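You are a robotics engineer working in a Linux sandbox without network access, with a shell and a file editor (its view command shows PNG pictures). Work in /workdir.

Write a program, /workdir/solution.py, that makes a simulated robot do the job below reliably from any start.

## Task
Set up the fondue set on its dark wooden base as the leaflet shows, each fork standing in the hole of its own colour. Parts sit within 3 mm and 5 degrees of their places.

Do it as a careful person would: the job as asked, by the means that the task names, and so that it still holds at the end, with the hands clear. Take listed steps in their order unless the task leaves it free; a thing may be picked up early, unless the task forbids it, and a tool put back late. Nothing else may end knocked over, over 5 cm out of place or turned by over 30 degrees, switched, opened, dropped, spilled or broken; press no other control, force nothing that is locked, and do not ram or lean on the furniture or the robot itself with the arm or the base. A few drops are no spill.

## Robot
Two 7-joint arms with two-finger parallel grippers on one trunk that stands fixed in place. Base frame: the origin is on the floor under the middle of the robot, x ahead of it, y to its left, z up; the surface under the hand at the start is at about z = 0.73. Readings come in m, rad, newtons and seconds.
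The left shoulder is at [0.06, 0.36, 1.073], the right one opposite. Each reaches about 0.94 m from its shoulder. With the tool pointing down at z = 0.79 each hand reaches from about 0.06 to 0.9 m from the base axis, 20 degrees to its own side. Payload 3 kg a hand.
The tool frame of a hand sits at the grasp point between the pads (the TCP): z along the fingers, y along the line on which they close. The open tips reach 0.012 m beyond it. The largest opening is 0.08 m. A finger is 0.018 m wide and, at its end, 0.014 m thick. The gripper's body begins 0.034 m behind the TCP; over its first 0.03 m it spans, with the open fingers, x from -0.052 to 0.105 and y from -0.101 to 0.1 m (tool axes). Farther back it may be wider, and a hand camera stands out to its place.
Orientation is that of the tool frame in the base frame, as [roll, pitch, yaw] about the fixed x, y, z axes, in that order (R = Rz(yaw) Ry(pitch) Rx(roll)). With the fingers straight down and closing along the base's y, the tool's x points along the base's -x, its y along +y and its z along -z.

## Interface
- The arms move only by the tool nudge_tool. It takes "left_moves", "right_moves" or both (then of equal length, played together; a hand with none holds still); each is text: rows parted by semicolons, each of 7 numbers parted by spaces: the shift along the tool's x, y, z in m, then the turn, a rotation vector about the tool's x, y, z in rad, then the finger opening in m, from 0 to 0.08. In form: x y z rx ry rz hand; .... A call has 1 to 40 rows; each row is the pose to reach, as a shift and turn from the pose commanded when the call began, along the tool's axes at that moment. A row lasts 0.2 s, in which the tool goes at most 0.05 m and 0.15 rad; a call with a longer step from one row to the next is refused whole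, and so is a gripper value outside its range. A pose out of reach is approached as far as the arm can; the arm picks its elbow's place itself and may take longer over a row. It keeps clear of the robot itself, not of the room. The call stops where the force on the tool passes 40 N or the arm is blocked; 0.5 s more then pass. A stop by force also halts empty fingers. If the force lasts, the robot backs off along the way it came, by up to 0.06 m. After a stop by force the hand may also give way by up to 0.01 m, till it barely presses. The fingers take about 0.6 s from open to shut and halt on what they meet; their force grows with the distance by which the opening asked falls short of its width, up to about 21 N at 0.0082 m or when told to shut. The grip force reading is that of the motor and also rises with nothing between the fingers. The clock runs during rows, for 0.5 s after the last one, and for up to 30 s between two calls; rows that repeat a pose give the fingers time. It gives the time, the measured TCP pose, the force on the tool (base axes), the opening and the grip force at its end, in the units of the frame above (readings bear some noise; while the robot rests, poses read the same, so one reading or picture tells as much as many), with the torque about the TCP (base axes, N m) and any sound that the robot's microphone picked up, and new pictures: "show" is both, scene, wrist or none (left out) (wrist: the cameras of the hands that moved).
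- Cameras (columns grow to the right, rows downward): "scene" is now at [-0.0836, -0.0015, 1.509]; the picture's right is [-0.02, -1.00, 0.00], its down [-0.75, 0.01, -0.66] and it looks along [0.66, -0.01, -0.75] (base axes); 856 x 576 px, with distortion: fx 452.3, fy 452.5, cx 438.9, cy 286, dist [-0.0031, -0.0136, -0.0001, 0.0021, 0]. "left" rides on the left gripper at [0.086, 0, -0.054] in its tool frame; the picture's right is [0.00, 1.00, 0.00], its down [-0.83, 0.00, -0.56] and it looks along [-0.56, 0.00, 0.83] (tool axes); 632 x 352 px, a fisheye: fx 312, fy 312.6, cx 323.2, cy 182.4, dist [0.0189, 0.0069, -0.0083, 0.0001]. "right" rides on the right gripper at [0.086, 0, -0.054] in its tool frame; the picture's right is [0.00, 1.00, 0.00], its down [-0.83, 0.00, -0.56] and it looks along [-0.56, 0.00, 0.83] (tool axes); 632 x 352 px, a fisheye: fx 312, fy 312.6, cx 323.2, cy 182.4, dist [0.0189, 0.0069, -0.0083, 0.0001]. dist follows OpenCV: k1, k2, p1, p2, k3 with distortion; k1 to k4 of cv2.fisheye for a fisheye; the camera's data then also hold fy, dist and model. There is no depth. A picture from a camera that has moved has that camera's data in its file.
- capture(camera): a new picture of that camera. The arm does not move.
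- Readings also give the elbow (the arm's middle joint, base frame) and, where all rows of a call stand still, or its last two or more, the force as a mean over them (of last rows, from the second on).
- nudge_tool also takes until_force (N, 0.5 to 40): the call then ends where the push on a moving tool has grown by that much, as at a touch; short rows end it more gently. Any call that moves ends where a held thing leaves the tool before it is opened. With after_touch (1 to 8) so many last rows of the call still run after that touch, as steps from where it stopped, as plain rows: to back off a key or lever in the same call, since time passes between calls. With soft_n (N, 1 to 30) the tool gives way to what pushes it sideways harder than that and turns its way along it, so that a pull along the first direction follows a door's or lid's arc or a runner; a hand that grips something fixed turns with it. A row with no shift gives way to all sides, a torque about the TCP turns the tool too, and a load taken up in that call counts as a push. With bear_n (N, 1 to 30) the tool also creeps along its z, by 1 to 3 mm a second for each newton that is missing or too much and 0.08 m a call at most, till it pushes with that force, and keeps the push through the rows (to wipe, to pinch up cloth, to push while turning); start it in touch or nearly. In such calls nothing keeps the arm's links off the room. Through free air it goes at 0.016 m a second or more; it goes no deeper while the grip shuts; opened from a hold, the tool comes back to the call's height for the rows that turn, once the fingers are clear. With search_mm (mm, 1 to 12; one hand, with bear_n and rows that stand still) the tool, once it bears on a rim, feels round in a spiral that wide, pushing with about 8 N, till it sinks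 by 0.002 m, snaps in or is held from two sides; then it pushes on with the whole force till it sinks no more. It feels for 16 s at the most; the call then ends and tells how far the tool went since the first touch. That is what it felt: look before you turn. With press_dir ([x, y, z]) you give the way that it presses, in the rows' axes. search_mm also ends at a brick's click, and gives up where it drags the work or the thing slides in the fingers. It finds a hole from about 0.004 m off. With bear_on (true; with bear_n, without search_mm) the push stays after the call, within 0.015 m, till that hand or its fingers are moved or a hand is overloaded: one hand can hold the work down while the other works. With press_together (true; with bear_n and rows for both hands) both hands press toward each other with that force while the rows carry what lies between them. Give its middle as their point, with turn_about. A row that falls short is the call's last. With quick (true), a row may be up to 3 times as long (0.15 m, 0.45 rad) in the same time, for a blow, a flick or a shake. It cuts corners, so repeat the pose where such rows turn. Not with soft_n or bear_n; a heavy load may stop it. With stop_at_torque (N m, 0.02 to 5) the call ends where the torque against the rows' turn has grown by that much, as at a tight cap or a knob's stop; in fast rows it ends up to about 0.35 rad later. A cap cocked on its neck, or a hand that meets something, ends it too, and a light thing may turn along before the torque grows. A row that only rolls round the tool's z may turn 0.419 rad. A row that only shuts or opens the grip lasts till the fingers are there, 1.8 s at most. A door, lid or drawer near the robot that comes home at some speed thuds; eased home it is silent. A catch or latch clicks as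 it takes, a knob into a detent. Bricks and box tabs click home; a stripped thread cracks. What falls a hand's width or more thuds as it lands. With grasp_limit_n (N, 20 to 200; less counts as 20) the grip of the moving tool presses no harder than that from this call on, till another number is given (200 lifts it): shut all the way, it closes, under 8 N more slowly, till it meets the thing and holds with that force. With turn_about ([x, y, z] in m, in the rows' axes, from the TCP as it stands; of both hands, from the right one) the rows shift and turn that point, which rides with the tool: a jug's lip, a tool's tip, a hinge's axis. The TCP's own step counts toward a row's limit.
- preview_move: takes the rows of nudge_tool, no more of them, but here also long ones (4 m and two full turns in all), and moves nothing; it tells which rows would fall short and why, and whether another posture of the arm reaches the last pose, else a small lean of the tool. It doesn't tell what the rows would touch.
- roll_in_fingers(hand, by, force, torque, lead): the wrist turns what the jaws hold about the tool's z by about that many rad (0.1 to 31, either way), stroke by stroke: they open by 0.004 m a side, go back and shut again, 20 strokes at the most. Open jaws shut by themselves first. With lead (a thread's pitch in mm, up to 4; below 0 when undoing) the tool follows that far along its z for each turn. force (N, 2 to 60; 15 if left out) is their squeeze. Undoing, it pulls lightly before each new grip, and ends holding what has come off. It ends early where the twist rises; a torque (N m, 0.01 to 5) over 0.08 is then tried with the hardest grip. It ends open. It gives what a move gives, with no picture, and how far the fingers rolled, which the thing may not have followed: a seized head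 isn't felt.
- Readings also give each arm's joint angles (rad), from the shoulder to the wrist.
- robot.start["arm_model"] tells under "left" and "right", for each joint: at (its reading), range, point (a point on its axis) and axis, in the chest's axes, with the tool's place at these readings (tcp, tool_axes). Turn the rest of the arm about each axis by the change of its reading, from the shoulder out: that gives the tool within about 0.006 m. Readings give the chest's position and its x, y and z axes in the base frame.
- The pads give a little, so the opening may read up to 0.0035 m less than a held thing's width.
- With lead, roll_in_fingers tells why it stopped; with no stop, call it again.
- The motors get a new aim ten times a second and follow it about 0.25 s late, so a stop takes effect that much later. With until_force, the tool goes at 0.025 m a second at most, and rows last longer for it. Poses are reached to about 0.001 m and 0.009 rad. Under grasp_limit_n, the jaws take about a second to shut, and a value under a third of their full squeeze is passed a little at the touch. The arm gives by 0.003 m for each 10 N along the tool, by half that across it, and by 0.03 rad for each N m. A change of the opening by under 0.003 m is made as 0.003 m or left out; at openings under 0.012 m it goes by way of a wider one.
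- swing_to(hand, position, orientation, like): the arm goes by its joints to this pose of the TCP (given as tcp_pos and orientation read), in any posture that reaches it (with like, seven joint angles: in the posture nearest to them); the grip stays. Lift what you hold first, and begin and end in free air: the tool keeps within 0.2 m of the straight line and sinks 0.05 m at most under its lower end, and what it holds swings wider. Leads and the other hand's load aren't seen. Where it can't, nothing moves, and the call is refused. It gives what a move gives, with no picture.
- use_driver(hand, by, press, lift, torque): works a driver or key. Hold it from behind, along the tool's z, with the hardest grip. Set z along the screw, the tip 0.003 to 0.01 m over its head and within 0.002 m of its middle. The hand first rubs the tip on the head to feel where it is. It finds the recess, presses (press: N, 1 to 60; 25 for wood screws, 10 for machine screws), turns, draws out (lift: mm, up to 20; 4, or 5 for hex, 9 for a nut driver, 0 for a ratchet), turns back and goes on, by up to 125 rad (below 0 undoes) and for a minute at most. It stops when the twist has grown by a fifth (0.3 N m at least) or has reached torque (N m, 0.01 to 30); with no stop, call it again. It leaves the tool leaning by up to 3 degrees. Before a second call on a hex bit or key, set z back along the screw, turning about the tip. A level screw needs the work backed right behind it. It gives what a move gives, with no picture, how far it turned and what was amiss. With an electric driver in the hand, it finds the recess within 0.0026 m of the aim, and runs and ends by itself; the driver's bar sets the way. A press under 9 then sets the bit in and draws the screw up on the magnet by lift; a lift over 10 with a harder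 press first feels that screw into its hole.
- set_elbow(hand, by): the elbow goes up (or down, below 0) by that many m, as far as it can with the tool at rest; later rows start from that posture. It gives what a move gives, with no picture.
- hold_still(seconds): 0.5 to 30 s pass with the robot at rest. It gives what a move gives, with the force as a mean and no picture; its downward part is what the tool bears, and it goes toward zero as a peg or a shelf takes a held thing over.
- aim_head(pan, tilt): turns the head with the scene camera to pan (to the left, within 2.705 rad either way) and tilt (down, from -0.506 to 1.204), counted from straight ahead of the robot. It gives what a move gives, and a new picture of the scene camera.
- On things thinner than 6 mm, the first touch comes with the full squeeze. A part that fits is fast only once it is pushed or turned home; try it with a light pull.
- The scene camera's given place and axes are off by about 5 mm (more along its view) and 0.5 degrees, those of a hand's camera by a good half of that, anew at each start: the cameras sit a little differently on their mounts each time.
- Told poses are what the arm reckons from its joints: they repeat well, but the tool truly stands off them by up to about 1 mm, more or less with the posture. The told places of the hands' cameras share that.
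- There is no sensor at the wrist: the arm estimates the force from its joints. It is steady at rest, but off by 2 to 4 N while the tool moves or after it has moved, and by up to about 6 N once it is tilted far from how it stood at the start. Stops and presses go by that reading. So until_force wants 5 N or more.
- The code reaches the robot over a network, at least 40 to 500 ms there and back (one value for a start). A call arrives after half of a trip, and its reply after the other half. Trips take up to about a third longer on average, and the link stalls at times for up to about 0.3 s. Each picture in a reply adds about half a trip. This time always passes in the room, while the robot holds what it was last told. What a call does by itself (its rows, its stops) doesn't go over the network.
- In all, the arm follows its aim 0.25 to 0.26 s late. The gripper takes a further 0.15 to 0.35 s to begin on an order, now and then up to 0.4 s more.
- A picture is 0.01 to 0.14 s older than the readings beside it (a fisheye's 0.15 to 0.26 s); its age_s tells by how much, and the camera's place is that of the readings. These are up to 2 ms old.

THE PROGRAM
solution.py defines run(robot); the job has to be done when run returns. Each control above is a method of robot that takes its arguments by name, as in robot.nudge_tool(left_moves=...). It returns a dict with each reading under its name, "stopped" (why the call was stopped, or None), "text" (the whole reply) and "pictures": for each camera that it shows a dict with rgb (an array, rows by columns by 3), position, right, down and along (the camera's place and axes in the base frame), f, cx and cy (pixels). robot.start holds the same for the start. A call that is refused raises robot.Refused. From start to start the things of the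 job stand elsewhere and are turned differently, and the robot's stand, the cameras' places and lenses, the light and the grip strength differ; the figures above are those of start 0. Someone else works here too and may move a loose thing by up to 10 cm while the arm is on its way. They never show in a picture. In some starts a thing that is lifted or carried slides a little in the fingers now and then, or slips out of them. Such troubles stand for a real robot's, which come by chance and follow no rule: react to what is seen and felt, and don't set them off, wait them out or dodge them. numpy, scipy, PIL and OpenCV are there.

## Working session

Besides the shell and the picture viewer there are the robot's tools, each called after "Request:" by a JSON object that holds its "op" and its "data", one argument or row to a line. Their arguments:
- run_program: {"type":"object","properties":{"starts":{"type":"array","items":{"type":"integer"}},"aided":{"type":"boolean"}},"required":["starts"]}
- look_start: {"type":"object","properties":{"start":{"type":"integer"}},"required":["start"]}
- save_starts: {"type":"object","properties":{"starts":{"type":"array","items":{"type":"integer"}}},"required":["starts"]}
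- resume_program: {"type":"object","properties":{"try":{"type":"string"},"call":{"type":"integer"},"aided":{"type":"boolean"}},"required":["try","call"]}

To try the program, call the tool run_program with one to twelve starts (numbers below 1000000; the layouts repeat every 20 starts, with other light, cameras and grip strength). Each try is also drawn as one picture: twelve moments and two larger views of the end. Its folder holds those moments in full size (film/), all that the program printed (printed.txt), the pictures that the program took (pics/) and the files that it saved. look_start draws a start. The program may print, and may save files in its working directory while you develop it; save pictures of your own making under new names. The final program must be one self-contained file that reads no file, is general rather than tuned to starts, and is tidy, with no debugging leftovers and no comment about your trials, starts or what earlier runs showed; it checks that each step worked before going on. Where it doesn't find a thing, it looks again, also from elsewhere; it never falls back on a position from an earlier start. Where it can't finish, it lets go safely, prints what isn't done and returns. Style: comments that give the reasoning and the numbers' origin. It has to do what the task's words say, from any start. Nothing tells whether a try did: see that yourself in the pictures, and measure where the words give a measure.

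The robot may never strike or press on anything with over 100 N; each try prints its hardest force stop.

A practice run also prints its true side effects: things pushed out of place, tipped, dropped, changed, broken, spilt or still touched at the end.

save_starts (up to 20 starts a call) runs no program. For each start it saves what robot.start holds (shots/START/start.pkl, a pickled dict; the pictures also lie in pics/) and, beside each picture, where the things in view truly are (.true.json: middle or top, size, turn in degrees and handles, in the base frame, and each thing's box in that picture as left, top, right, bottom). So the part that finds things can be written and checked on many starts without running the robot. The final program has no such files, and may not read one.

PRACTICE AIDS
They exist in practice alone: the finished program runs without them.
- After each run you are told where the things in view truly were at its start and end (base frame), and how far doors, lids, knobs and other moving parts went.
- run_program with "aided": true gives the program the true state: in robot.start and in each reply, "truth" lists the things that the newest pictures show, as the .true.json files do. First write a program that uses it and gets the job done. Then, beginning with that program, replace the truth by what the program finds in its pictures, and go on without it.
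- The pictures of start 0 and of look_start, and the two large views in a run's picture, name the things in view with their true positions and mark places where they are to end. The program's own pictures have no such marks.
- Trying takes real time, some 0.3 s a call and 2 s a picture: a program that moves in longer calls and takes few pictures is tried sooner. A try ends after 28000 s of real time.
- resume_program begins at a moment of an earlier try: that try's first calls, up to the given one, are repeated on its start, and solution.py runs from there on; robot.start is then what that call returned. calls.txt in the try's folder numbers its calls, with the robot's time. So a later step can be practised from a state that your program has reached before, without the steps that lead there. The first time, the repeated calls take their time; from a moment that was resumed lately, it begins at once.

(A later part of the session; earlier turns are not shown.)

```bash
cd /workdir; ls; wc -l src/*; cat dev/opts.py; ls runs | tail -5
```

```text
__pycache__
dev
pics
runs
shots
solution.py
src
src_ctx5
src_ctx6
src_ctx8
src_ctx9
start0
tools_truth.py
   472 src/10_core.py
   303 src/20_space.py
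   405 src/30_kit.py
   317 src/40_table.py
   192 src/50_moves.py
   526 src/60_job.py
  2215 total

OPTS=dict(goon=True,drop=dict(fork=[0.7,0.3,0.5,0.2,0.45,0.85]))
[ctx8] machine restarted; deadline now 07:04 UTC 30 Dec
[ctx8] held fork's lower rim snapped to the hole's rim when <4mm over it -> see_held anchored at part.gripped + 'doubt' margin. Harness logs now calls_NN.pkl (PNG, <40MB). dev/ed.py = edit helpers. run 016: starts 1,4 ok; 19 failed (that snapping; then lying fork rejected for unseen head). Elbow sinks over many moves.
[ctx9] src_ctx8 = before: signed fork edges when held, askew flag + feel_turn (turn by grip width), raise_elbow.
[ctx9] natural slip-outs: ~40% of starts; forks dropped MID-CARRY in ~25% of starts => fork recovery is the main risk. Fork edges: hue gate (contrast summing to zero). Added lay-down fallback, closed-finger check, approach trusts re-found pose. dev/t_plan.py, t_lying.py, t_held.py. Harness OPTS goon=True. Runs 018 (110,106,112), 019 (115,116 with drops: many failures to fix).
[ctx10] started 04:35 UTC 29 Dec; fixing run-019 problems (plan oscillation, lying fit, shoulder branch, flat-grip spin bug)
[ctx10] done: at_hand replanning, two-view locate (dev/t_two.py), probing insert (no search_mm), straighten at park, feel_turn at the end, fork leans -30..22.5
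018_start110
018_start112
019_start115
019_start116
020_start105
```

```bash
cd /workdir; cat src/60_job.py
```

```text
# ---------------------------------------------------------------------------------------------
# The job
# ---------------------------------------------------------------------------------------------

PARK = np.array([0.42, 0.62, 1.12])     # beside the head camera's picture, and over everything
PARK_JOINTS = [-0.6, -0.4, 0.0, 2.3, 0.0, 1.0, 0.0]     # facing there, with no roll in the arm
HEAD_AIMS = ((0.0, 0.85), (0.45, 0.85), (-0.45, 0.85), (0.0, 0.6), (0.0, 1.1))      # pan, tilt
# Spots on and round the board, a little closer together than a hand camera sees from 0.3 m.
LOOKOUTS = grid((0.5, 0.25), (0.25, 0.25), (0, 1)).reshape(-1, 3) + (0, 0.1, 0)
ATTEMPTS = 8
LEAST_SCORE = 0.15              # a grip with less of the ample room is worth moving forks for
# How a part may hang off its last known pose, about the TCP, with y along the line on which the
# pads close and z along the part: gripped as it was, or after sliding down and swinging.
IN_FINGERS = (0.0025, 0.001, 0.0, 0.025, 0.05, 0.03)
SLID = (0.002, 0.001, 0.003, 0.025, 0.08, 0.03)
SLIDE_ROOM = 0.03               # about the pads' length: the most that a part can slide and stay


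class Job:
    def __init__(self, robot):
        self.robot = robot
        self.arms = [Arm(robot, side) for side in ("left", "right")]
        self.table = None
        self.head_error = Pose()
        self.base_seen_by = None
        self.steps = []

    # Getting about

    def park(self, arm):
        side = -arm.mirror
        goal = Pose(PARK * (1, side, 1), tool_turn(0.6 * side))
        if np.linalg.norm(arm.pose.p - goal.p) > 0.03:
            # Until the table has been seen, all is taken as full up to the parking height.
            heights = self.table.heights() if self.table else HeightMap(PARK[2] - 0.03)
            arm.run(plan_route(arm, heights, goal))
            arm.straighten(PARK_JOINTS)

    def other(self, arm):
        return self.arms[arm is self.arms[0]]

    def travel(self, arm, goal, part=None):
        """Takes a hand, with the part that it holds, to `goal` and gives its view there."""
        self.park(self.other(arm))
        if arm.twisted and not part:
            self.park(arm)
        arm.raise_elbow()
        # The part is given room to slide down on the way.
        load = part and part.in_hand(part.skin) - (SLIDE_ROOM - AMPLE_UNDER_WAY[1]) * arm.pose.R[2]
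        return arm.follow(plan_route(arm, self.table.heights(), goal, load))

    # Looking

    def head_view(self, aim=None):
        for arm in self.arms:
            self.park(arm)
        if aim:
            self.robot.aim_head(pan=aim[0], tilt=aim[1])
            self.robot.hold_still(seconds=0.5)
        view = View(self.robot.capture(camera="scene")["pictures"]["scene"])
        view.pose = view.pose @ self.head_error
        return view

    def hand_view(self, place, distance, arms=None, slant=0.6, facing=0 * Z):
        """A hand camera's view of a place in the base's frame; an upright hand's slant is 0.6."""
        heights, place = self.table.heights(), self.table.base(place)
        return self.travel(*plan_viewpoint(arms or self.arms, heights, place, distance, slant, facing))

    def survey(self):
        """Finds the base and all parts, turning the head if the base doesn't show."""
        for arm in self.arms:
            arm.calibrate()
            self.park(arm)
            arm.calibrate()
        for aim in (None, *HEAD_AIMS):
            view = self.head_view(aim)
            fit = find_base(view)
            if fit.support > 0.52 and self.take_stock(view, fit.pose):
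                return
        raise Trouble("the base was not found")

    def take_stock(self, view, base):
        """Notes what the head camera shows; tells whether a close look confirms the base."""
        table = self.table = Table(base, find_leaflet(view, base))
        # The racks are fixed to the board. Each rod is looked at before it is taken.
        table.parts = [Leg(Pose(slot)) for slot in LEG_SLOTS] + [Fork(Pose(slot)) for slot in FORK_SLOTS]
        for kind in (Crown, Ring, Collar, Pot, Cup):
            table.parts.append(kind())
            table.find(view, table.parts[-1])
        table.note_clutter(view)
        close = self.hand_view(BLOCK_TOP * Z, 0.25).behind(table.screens(FIXTURES))
        fit = search([close], base_marks, Guess(base, BASE_FROM_AFAR))
        if fit.support > 0.5:
            self.head_error = view.pose.inv() @ fit.pose @ base.inv() @ view.pose
            table.base = fit.pose
        return fit.support > 0.5

    def refit_base(self, view):
        """Sets the base where this view shows it. What is then measured against it in the same
        view is free of the errors of that arm and camera."""
        table = self.table
        guess = Guess(upright(table.base.p, table.base.yaw), BASE_FROM_NEAR)
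        fit = search([view.behind(table.screens(FIXTURES))], base_marks, guess)
        if fit.support > 0.5 and fit.in_view > 0.08:
            table.base, self.base_seen_by = fit.pose, view.arm

    def inspect(self, view, part, anywhere=True):
        """Measures a part in a close view, where it should be or else anywhere; tells whether
        it is there."""
        table = self.table
        if part.seat and np.linalg.norm(part.pose.p - part.seat.p) < 0.02:
            self.refit_base(view)
        return table.note(part, table.measure(view, part, part.pose)) or anywhere and table.find(view, part)

    def confirm(self, part):
        """Takes a close look at a part seen from afar, where one thing can pass for another. One
        picture tells a thin thing's distance poorly, so a fallen rod is seen from both sides."""
        part.lost = True                        # so the hand keeps well above it
        across = unit(np.cross(Z, (self.table.base @ part.pose).axis)) * part.fallen
        first = self.hand_view(part.pose(part.middle), 0.25, facing=across)
        if self.inspect(first, part) and part.fallen:
            second = self.hand_view(part.pose(part.middle), 0.25, [first.arm], facing=-across)
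            self.table.locate(part, first, second)
        return not part.lost

    def seek(self, part):
        """Looks for a lost part where it was last, from the head, and then all round there,
        straight down so as to see into the gaps between things."""
        last = part.pose(part.middle) if part.pose else np.mean(BOARD, 0)
        spots = sorted(LOOKOUTS, key=lambda spot: np.linalg.norm(spot - last))
        looks = [partial(self.hand_view, last, 0.3), self.head_view]
        looks += [partial(self.hand_view, spot, 0.3, slant=0) for spot in (last, *spots)]
        decoys = []
        for look in looks:
            with suppress(Trouble):
                if self.table.find(look(), part, decoys):
                    decoys.append(self.table.base(part.pose(part.middle)))
                    if self.confirm(part):
                        return
        part.tries += ATTEMPTS // 2
        raise Trouble(f"the {part.name} was not found")

    def review(self, parts):
        """Measures again parts that were in their seats, in as few views as will show them."""
        while parts:
            view = self.hand_view(parts[0].pose(parts[0].middle), 0.3)
            parts = [part for part in parts if not self.inspect(view, part, anywhere=False)
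                     and part is not parts[0]]

    def assign_forks(self):
        """Gives each fork the hole whose paint is nearest to its handle's hue."""
        table, forks = self.table, self.table.of(Fork)
        view = self.hand_view(FORK_SLOTS.mean(0) + 0.06 * Z, 0.3)
        for fork in forks:
            for distance in (None, 0.2, 0.25):
                if distance:
                    view = self.hand_view(fork.pose(0.06 * Z), distance)
                fit = table.measure(view, fork, fork.pose)
                if table.note(fork, fit):
                    fork.tint = tint_of(fork.colour_in(view.behind(table.screens(fork)), fit.pose))
                    break
        view = self.hand_view(BLOCK_TOP * Z, 0.25)
        self.refit_base(view)
        paints = []
        for hole in FORK_HOLES:
            ring = ring_points(0.0095, BLOCK_TOP, 24, hole)
            colours = view.behind(table.screens()).colours(table.base(ring))
            if len(colours) < 8:
                colours = self.hand_view(hole, 0.2).colours(table.base(ring))
            paints.append(tint_of(np.median(colours, 0)))
        hues = unit([np.zeros(3) if fork.lost else fork.tint for fork in forks])
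        for fork, hole in zip(forks, linear_sum_assignment(hues @ unit(paints).T, maximize=True)[1]):
            fork.seat = Pose(FORK_HOLES[hole] - fork.sink * Z)
            if fork.lost:                       # it will be sought by the colour that is left over
                fork.tint = paints[hole]

    # Handling

    def plan_onward(self, sources, heights):
        """The transfer of a part toward its seat by one of these sets of grips. A rod may be stood
        in a rack or beside its seat on the way, for another grip to take it on."""
        table, part = self.table, sources[0].part
        stages = [table.base @ pose for pose in table.vacant(part)
                  if pose.p[2] < DECK / 4 or abs(pose.p[0] - part.seat.p[0]) < 0.001]
        return plan_transfer(sources, self.arms, heights, table.base @ part.aim, stages)

    def plan(self, part, without=(), over=None):
        """How to take a part from where it is: as if the parts `without` were not there, or with
        the arm that is `over` it."""
        heights, poses = self.table.heights(part, *without), part.readings(self.table.base @ part.pose)
        arms, at_hand = [over] if over else self.arms, bool(over)
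        plans = [self.plan_onward([Grips(arm, heights, part, pose, part.askew, at_hand=at_hand)
                                   for arm in arms for pose in poses], heights)]
        if part.fallen and part.pose.tilt > UPSET:
            # Its turn about its axis doesn't matter to a side grip, so two readings will do.
            meetings = {arm: held_up(arm, part) for arm in arms}
            plans.append(plan_sideways(heights, part, poses[:2], meetings, True, at_hand))
            # Where it lies too awkwardly to be handed over, it is first laid in the open.
            places = max(plan.score for plan in plans) < LEAST_SCORE and self.table.open_places(part)
            if places:
                targets = dict.fromkeys(arms, places)
                plans.append(plan_sideways(heights, part, poses[:1], targets, False, at_hand))
        return max(plans, key=lambda plan: plan.merit)

    def stand(self, fork, socket):
        """Takes a fork to a socket other than its seat."""
        seat, fork.seat = fork.seat, socket
        try:
            self.assemble([fork])
        finally:
            fork.seat, fork.tries, fork.allowed = seat, 0, AIMED_MISFIT

    def make_room(self, part):
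        """Where the tall forks keep the hand from a loose part, stands the nearest ones elsewhere
        for a while. Tells whether it did."""
        table = self.table
        if isinstance(part, Rod) and not part.fallen:
            return False
        forks = sorted((fork for fork in table.of(Fork) if not fork.fallen and not fork.lost),
                       key=lambda fork: np.linalg.norm(fork.pose.p - part.pose.p))[:3]
        count = next((n for n in range(1, len(forks) + 1) if self.plan(part, forks[:n]).score > 0.3), 0)
        for fork in forks[:count]:
            # Not in its own hole, as that step comes later; and far from the part, yet near by.
            sockets = [pose for pose in table.vacant(fork) if np.linalg.norm(pose.p - part.pose.p) > 0.2
                       and all(np.linalg.norm(pose.p - own.seat.p) > 0.01 for own in (fork, part))]
            if not sockets:
                return False
            part.displaced.append((fork, Pose(fork.socket_at(fork.pose).p)))
            self.stand(fork, max(sockets, key=lambda pose: np.linalg.norm(pose.p - part.pose.p)
                                 - 0.9 * np.linalg.norm(pose.p - fork.pose.p)))
        return count > 0

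    def approach(self, part):
        """Brings a hand over a part, where the close view confirms the planned grip."""
        missed_at = None
        for _ in range(6):
            if part.fallen and not part.located and not part.lost:
                self.confirm(part)
            if part.lost:
                self.seek(part)
            plan = self.plan(part)
            if plan.score < LEAST_SCORE and self.make_room(part):
                continue
            if plan.score <= 0:
                part.lost = True
                raise Trouble(f"no grip on the {part.name} has room and reach")
            arm = plan.arm
            if isinstance(part, Collar) and arm is not self.base_seen_by:
                # In the hand it will hide the base, so this arm measures that beforehand.
                self.refit_base(self.hand_view(0.1 * Z, 0.3, [arm]))
            arm.set_opening(part.opening)
            view = self.travel(arm, plan.way_in[0])
            # Found again just where this view had missed it, it has not moved: the view is at fault.
            if missed_at and np.linalg.norm(missed_at(part.middle) - part.pose(part.middle)) < 0.003:
                return plan
            seen = self.inspect(view, part, anywhere=not part.fallen)
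            missed_at = None if seen else part.pose
            # Each look shifts things a little, so a grip at hand need not be the very best.
            if seen and (part.located or not part.fallen):
                nearby = self.plan(part, over=arm)
                if nearby.score > 0.8 * min(plan.score, 0.4):
                    return nearby
        raise Trouble(f"the {part.name} is not where it seemed to be")

    def grasp(self, plan):
        """Goes into the planned grip and shuts the fingers. A side grip has little of the pads
        on the rod, so it feels for the surface under it."""
        arm, part = plan.arm, plan.part
        way = [arm.pose, *plan.way_in, plan.tool.shifted(-0.004 * plan.sideways * Z)]
        if arm.run(straight(way, 0.004), until_force=8):
            if np.linalg.norm(arm.pose.p - plan.tool.p) > 0.006 * plan.sideways:
                raise Trouble(f"the fingers met something on the way to the {part.name}")
            arm.glide(arm.pose.shifted(0.001 * Z))
        arm.set_opening(0.0)
        if not arm.holds(part):
            raise Trouble(f"the fingers closed on {arm.width * 1000:.1f} mm, not on the {part.name}")
        part.pose = None
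        part.gripped = part.in_hand = arm.pose.inv() @ plan.source

    def lift(self, plan):
        """Lifts a part clear and makes sure that it hangs well."""
        arm, part = plan.arm, plan.part
        arm.glide(arm.pose.shifted((part.sink + SLIDE_ROOM) * Z), 0.008, show=True)
        self.see_held(arm, arm.view(), part)
        if np.linalg.norm(part.in_hand.inv().p - part.gripped.inv().p) > 0.008:
            raise Trouble(f"the {part.name} has slid too far in the fingers to be carried")

    def hand_over(self, plan):
        """Holds a rod up for the other hand, which takes it by its top. Gives the transfer by
        which that hand goes on."""
        table, rod, giver, taker = self.table, plan.part, plan.arm, self.other(plan.arm)
        self.see_held(giver, self.travel(giver, plan.target @ rod.in_hand.inv(), rod), rod)
        taker.set_opening(rod.opening)
        pose, hand = giver.pose @ rod.in_hand, [(giver.pose, HAND), (giver.pose, fingers(giver.width))]
        surface = np.concatenate([place(solid.points(FINE)) for place, solid in hand])
        for looks in range(4):
            heights = table.heights()
            plan = self.plan_onward([Grips(taker, heights, rod, reading, askew=True).avoid(surface)
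                                     for reading in rod.readings(pose)], heights)
            if plan.score <= 0:
                raise Trouble(f"the other hand has no grip on the {rod.name}")
            if looks > 1 and taker.is_near(plan.way_in[0]):
                break
            heights.add(np.concatenate([surface, pose(rod.surface)]))
            view = taker.follow(plan_route(taker, heights, plan.way_in[0]))
            fit = fit_rod(view.behind(hand), rod, pose, HELD_UP)
            pose = fit.pose if fit.support > 0.45 else pose
        try:
            self.grasp(plan)
            giver.set_opening(rod.opening)
        finally:
            # One of the two hands has it now; the other opens and draws back along its fingers.
            empty = taker if giver.holds(rod) else giver
            empty.set_opening(rod.opening)
            empty.glide(empty.pose.shifted(-STAND_OFF * empty.pose.axis), 0.01)
        plan.source = plan.target               # there is no way back from here
        return plan

    def see_held(self, arm, view, part, doubt=0.0):
        """Notes where a held part truly hangs. The last pose stands unless another fits better by
        `doubt`; if the picture doesn't tell, every move toward a seat stops at a touch anyway."""
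        if not arm.holds(part):
            raise Trouble(f"the {part.name} slipped out")
        # Each search starts from the grip itself, so that the errors of the looks don't add up.
        pose = arm.pose @ part.gripped
        across = unit(np.cross(arm.pose.R[:, 1], pose.axis))
        frame = Pose(arm.pose.p, np.column_stack([across, np.cross(pose.axis, across), pose.axis]))
        # It can slide till its top is at the finger tips. That is believed only where it fits
        # clearly better, as the camera looks along that way.
        can_tell = part.top_shows and part.gripped.axis[2] < -0.5
        most = (part.height - part.gripped.inv().p[2] + 0.008) * can_tell
        guesses = [(Guess(pose, IN_FINGERS, frame), 0.0)] + [
            (Guess(pose.shifted(-slide * Z), SLID, frame), 0.08) for slide in np.arange(0, most, 0.007)]
        bar = rate(view, part.outline, arm.pose @ part.in_hand).merit + doubt
        for guess, handicap in guesses:
            fit = search([view], part.outline, guess)
            if fit.merit - handicap > bar and part.shows(view, fit):
                part.in_hand, bar = arm.pose.inv() @ fit.pose, fit.merit - handicap

    def line_up(self, arm, part, target):
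        """Lowers a held part to 4 mm over its place, steering by pictures that show both. Gives
        the tool pose that takes out the last bit of error."""
        for step in range(5):
            view = arm.view()
            # Close over a hole, its rim can pass for the part's lower end, which has an eighth of
            # a fork's outline; a slide or a swing puts twice as much of it out of place.
            close = self.gap(arm, part, target) < part.sink + SLIDE_ROOM / 2
            self.see_held(arm, view, part, doubt=0.15 * close)
            pose = arm.pose @ part.in_hand
            self.refit_base(view.behind([(pose, part)]))
            wanted = (self.table.base @ target).shifted((part.sink + (0.004 if step else 0.009)) * Z)
            if not part.period:
                wanted.R = swing(pose.axis, wanted.axis) @ pose.R
            # The wrist sticks and then jumps by 0.01 rad, so turns under that only add noise.
            square = np.linalg.norm(rotvec(wanted.R.T @ pose.R)) < (0.01 if step < 2 else 0.02)
            if square:
                wanted.R = pose.R
            miss = (wanted.p - pose.p) * (1, 1, 0)
            if np.linalg.norm(miss) < 0.0015:
                wanted.p -= 0.3 * miss          # small shifts come out a third too long
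            goal = wanted @ part.in_hand.inv()
            if step == 4 or step > 1 and square and np.linalg.norm(miss) < 0.0006:
                return goal
            # Always arriving from above keeps the joints' play on the same side.
            rows = straight([arm.pose, goal.shifted(0.003 * Z), goal], 0.003)
            if arm.run(rows + [goal] * 2, show=True, until_force=8):
                self.back_off(arm, part, target)
        return arm.pose

    def gap(self, arm, part, target):
        """How far a held part is over a pose in the base's frame."""
        return (arm.pose @ part.in_hand).p[2] - self.table.base(target.p)[2]

    def back_off(self, arm, part, target):
        """After a touch on the rim, which tells how much lower the part hangs than it seemed to."""
        level = self.table.base(target.p)[2] + part.sink
        part.gripped, part.in_hand = (pose.shifted((level - arm.pose(pose.p)[2]) * arm.pose.R[2])
                                      for pose in (part.gripped, part.in_hand))
        arm.glide(arm.pose.shifted(SLIDE_ROOM * Z), 0.006, show=True)

    def lower(self, arm, part, target, hover):
        """Lowers a held part from over its place till it bears; tells whether it went in."""
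        bottom = hover.shifted(-(part.sink + 0.012) * Z)
        if not arm.run(straight([arm.pose, hover.shifted(-0.0015 * Z), bottom], 0.0015), until_force=6):
            arm.glide(hover.shifted(0.01 * Z), 0.005)
            raise Trouble(f"nothing is there to bear the {part.name}")
        return self.gap(arm, part, target) < part.sink / 2

    def insert(self, arm, part, target):
        """Carries a part to a pose in the base's frame and sets it in there."""
        over = (self.table.base @ target).shifted((part.sink + SLIDE_ROOM) * Z)
        self.travel(arm, over @ part.in_hand.inv(), part)
        # What the camera can't tell well is a swing away from it, of up to 2 degrees. So a part that
        # stays on the rim is tried along the line of sight, in steps that the chamfers will bridge.
        steps = np.arange(0.002, 0.003 + 0.035 * part.grip_height, 0.002)
        for offsets in ([0], [0, *np.outer(steps, (1, -1)).flat]):
            hover = self.line_up(arm, part, target)
            sight = unit(hover.R @ (part.in_hand.p - CAMERA_MOUNT.p) * (1, 1, 0))
            for offset in offsets:
                start = hover.shifted(offset * sight)
                if offset:
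                    arm.run(straight([arm.pose, arm.pose.shifted(0.005 * Z), start], 0.003))
                if self.lower(arm, part, target, start):
                    arm.glide(arm.pose.shifted(0.001 * Z))      # eases the push before letting go
                    # One that is held askew is set right by the next grip.
                    part.pose = spun(target, part.feel_turn(arm.width))
                    return
            self.back_off(arm, part, target)
        raise Trouble(f"the {part.name} does not go in")

    def put(self, plan, pose):
        """Takes a held part to one end of its transfer; a rod held from the side stays over it."""
        if plan.sideways:
            self.travel(plan.arm, pose.shifted(0.02 * Z) @ plan.part.in_hand.inv(), plan.part)
        else:
            self.insert(plan.arm, plan.part, self.table.base.inv() @ pose)

    def let_go(self, arm, part, places):
        """Opens, draws back and looks where the part is: at that one of these places that it was
        over, or else under the hand. What still hangs in the fingers is first lowered till it
        bears."""
        base = self.table.base
        try:
            if arm.holds(part) and part.pose is None:
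                arm.glide(arm.pose.shifted((base.p[2] - arm.pose.p[2]) * Z), 0.003, until_force=6)
        finally:
            if part.pose is None:
                pose, part.askew = base.inv() @ arm.pose @ part.in_hand, True
                part.pose = next((place for place in places if np.linalg.norm((place.p - pose.p)[:2]) < 0.02),
                                 upright(pose.p * (1, 1, 0), pose.yaw))
            part.lost = True
            arm.set_opening(part.opening)
            arm.glide(arm.pose.shifted(STAND_OFF * Z), 0.01, show=True)
        self.inspect(arm.view(), part)

    def carry(self, part):
        """One try at taking a part to its seat; a part that won't go there is put back."""
        plan = self.approach(part)
        if part.misfit < part.allowed:
            return
        base = self.table.base
        places = [base.inv() @ plan.source]
        try:
            self.grasp(plan)
            self.lift(plan)
            if plan.to_hand_over:
                plan = self.hand_over(plan)
                self.lift(plan)
            places.append(base.inv() @ plan.target)
            self.put(plan, plan.target)
        except Trouble:
            if part.pose is None and plan.arm.holds(part):
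                self.put(plan, plan.source)
            raise
        finally:
            self.let_go(plan.arm, part, places)

    # The leaflet's steps

    def lay_out_steps(self):
        """Gives each part its seat, and lists them in the leaflet's order."""
        table = self.table
        (cup,), (crown,), (ring,), (pot,), (collar,) = map(table.of, (Cup, Crown, Ring, Pot, Collar))
        legs = table.of(Leg)
        for part, z in ((cup, 0.0097), (crown, 0.0395), (ring, 0.0894), (pot, 0.0930), (collar, 0.1645)):
            part.seat = Pose(z * Z)
        for leg, hole in zip(legs, LEG_HOLES[::-1]):
            leg.seat = Pose(hole - leg.sink * Z)
        crown.rests_on, ring.rests_on, pot.rests_on, collar.rests_on = [cup], legs, [ring], [pot]
        self.assign_forks()
        # Block by block; in each the far hole first, as a nearer fork would hide it from the hand.
        forks = sorted(table.of(Fork), key=lambda fork: (fork.seat.p[0], -table.base(fork.seat.p * Y)[0]))
        self.steps = [cup, crown, *legs, ring, pot, collar, *forks]

    def assemble(self, steps):
        """Works on the first of these parts that is not in its seat until there is none."""
        while True:
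            part = next((part for part in steps if part.misfit > part.allowed), None)
            if part is None:
                return
            if part.tries >= ATTEMPTS:
                raise Trouble(f"the {part.name} did not get to its place")
            part.tries += 1
            try:
                self.carry(part)
            except Trouble as trouble:
                print(f"{part.name}: {trouble}")
                # The mishap may have moved what the part rests on, or one of its kind beside it.
                self.review(part.rests_on or [twin for twin in self.table.of(type(part))
                                              if twin is not part and twin.misfit < twin.allowed])
            # A third of the tolerance is kept in hand, until a part has passed or had three tries.
            if part.misfit < part.allowed or part.tries >= 3:
                part.allowed = 1.0
            while part.displaced and part.misfit < part.allowed:
                self.stand(*part.displaced.pop())

    def work(self):
        self.survey()
        loose = [part for part in self.table.parts if not isinstance(part, Rod)]
        for part in loose:
            if not part.lost:
                self.confirm(part)
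        for part in loose:
            if part.lost:
                self.seek(part)
        self.lay_out_steps()
        self.assemble(self.steps)
        # A last look at what stands in the open, and at putting right what has moved since.
        self.review(self.table.of((Collar, Fork)))
        self.assemble(self.steps)


def run(robot):
    job = Job(robot)
    try:
        job.work()
    except Trouble as trouble:
        left = [part.name for part in job.steps if part.misfit > 1] or ["all parts"]
        print(f"Not done: {trouble}. Not in place: {', '.join(left)}.")
    for arm in job.arms:
        try:
            job.park(arm)
        except Trouble as trouble:
            print(f"The {arm.side} arm did not get clear: {trouble}")
```

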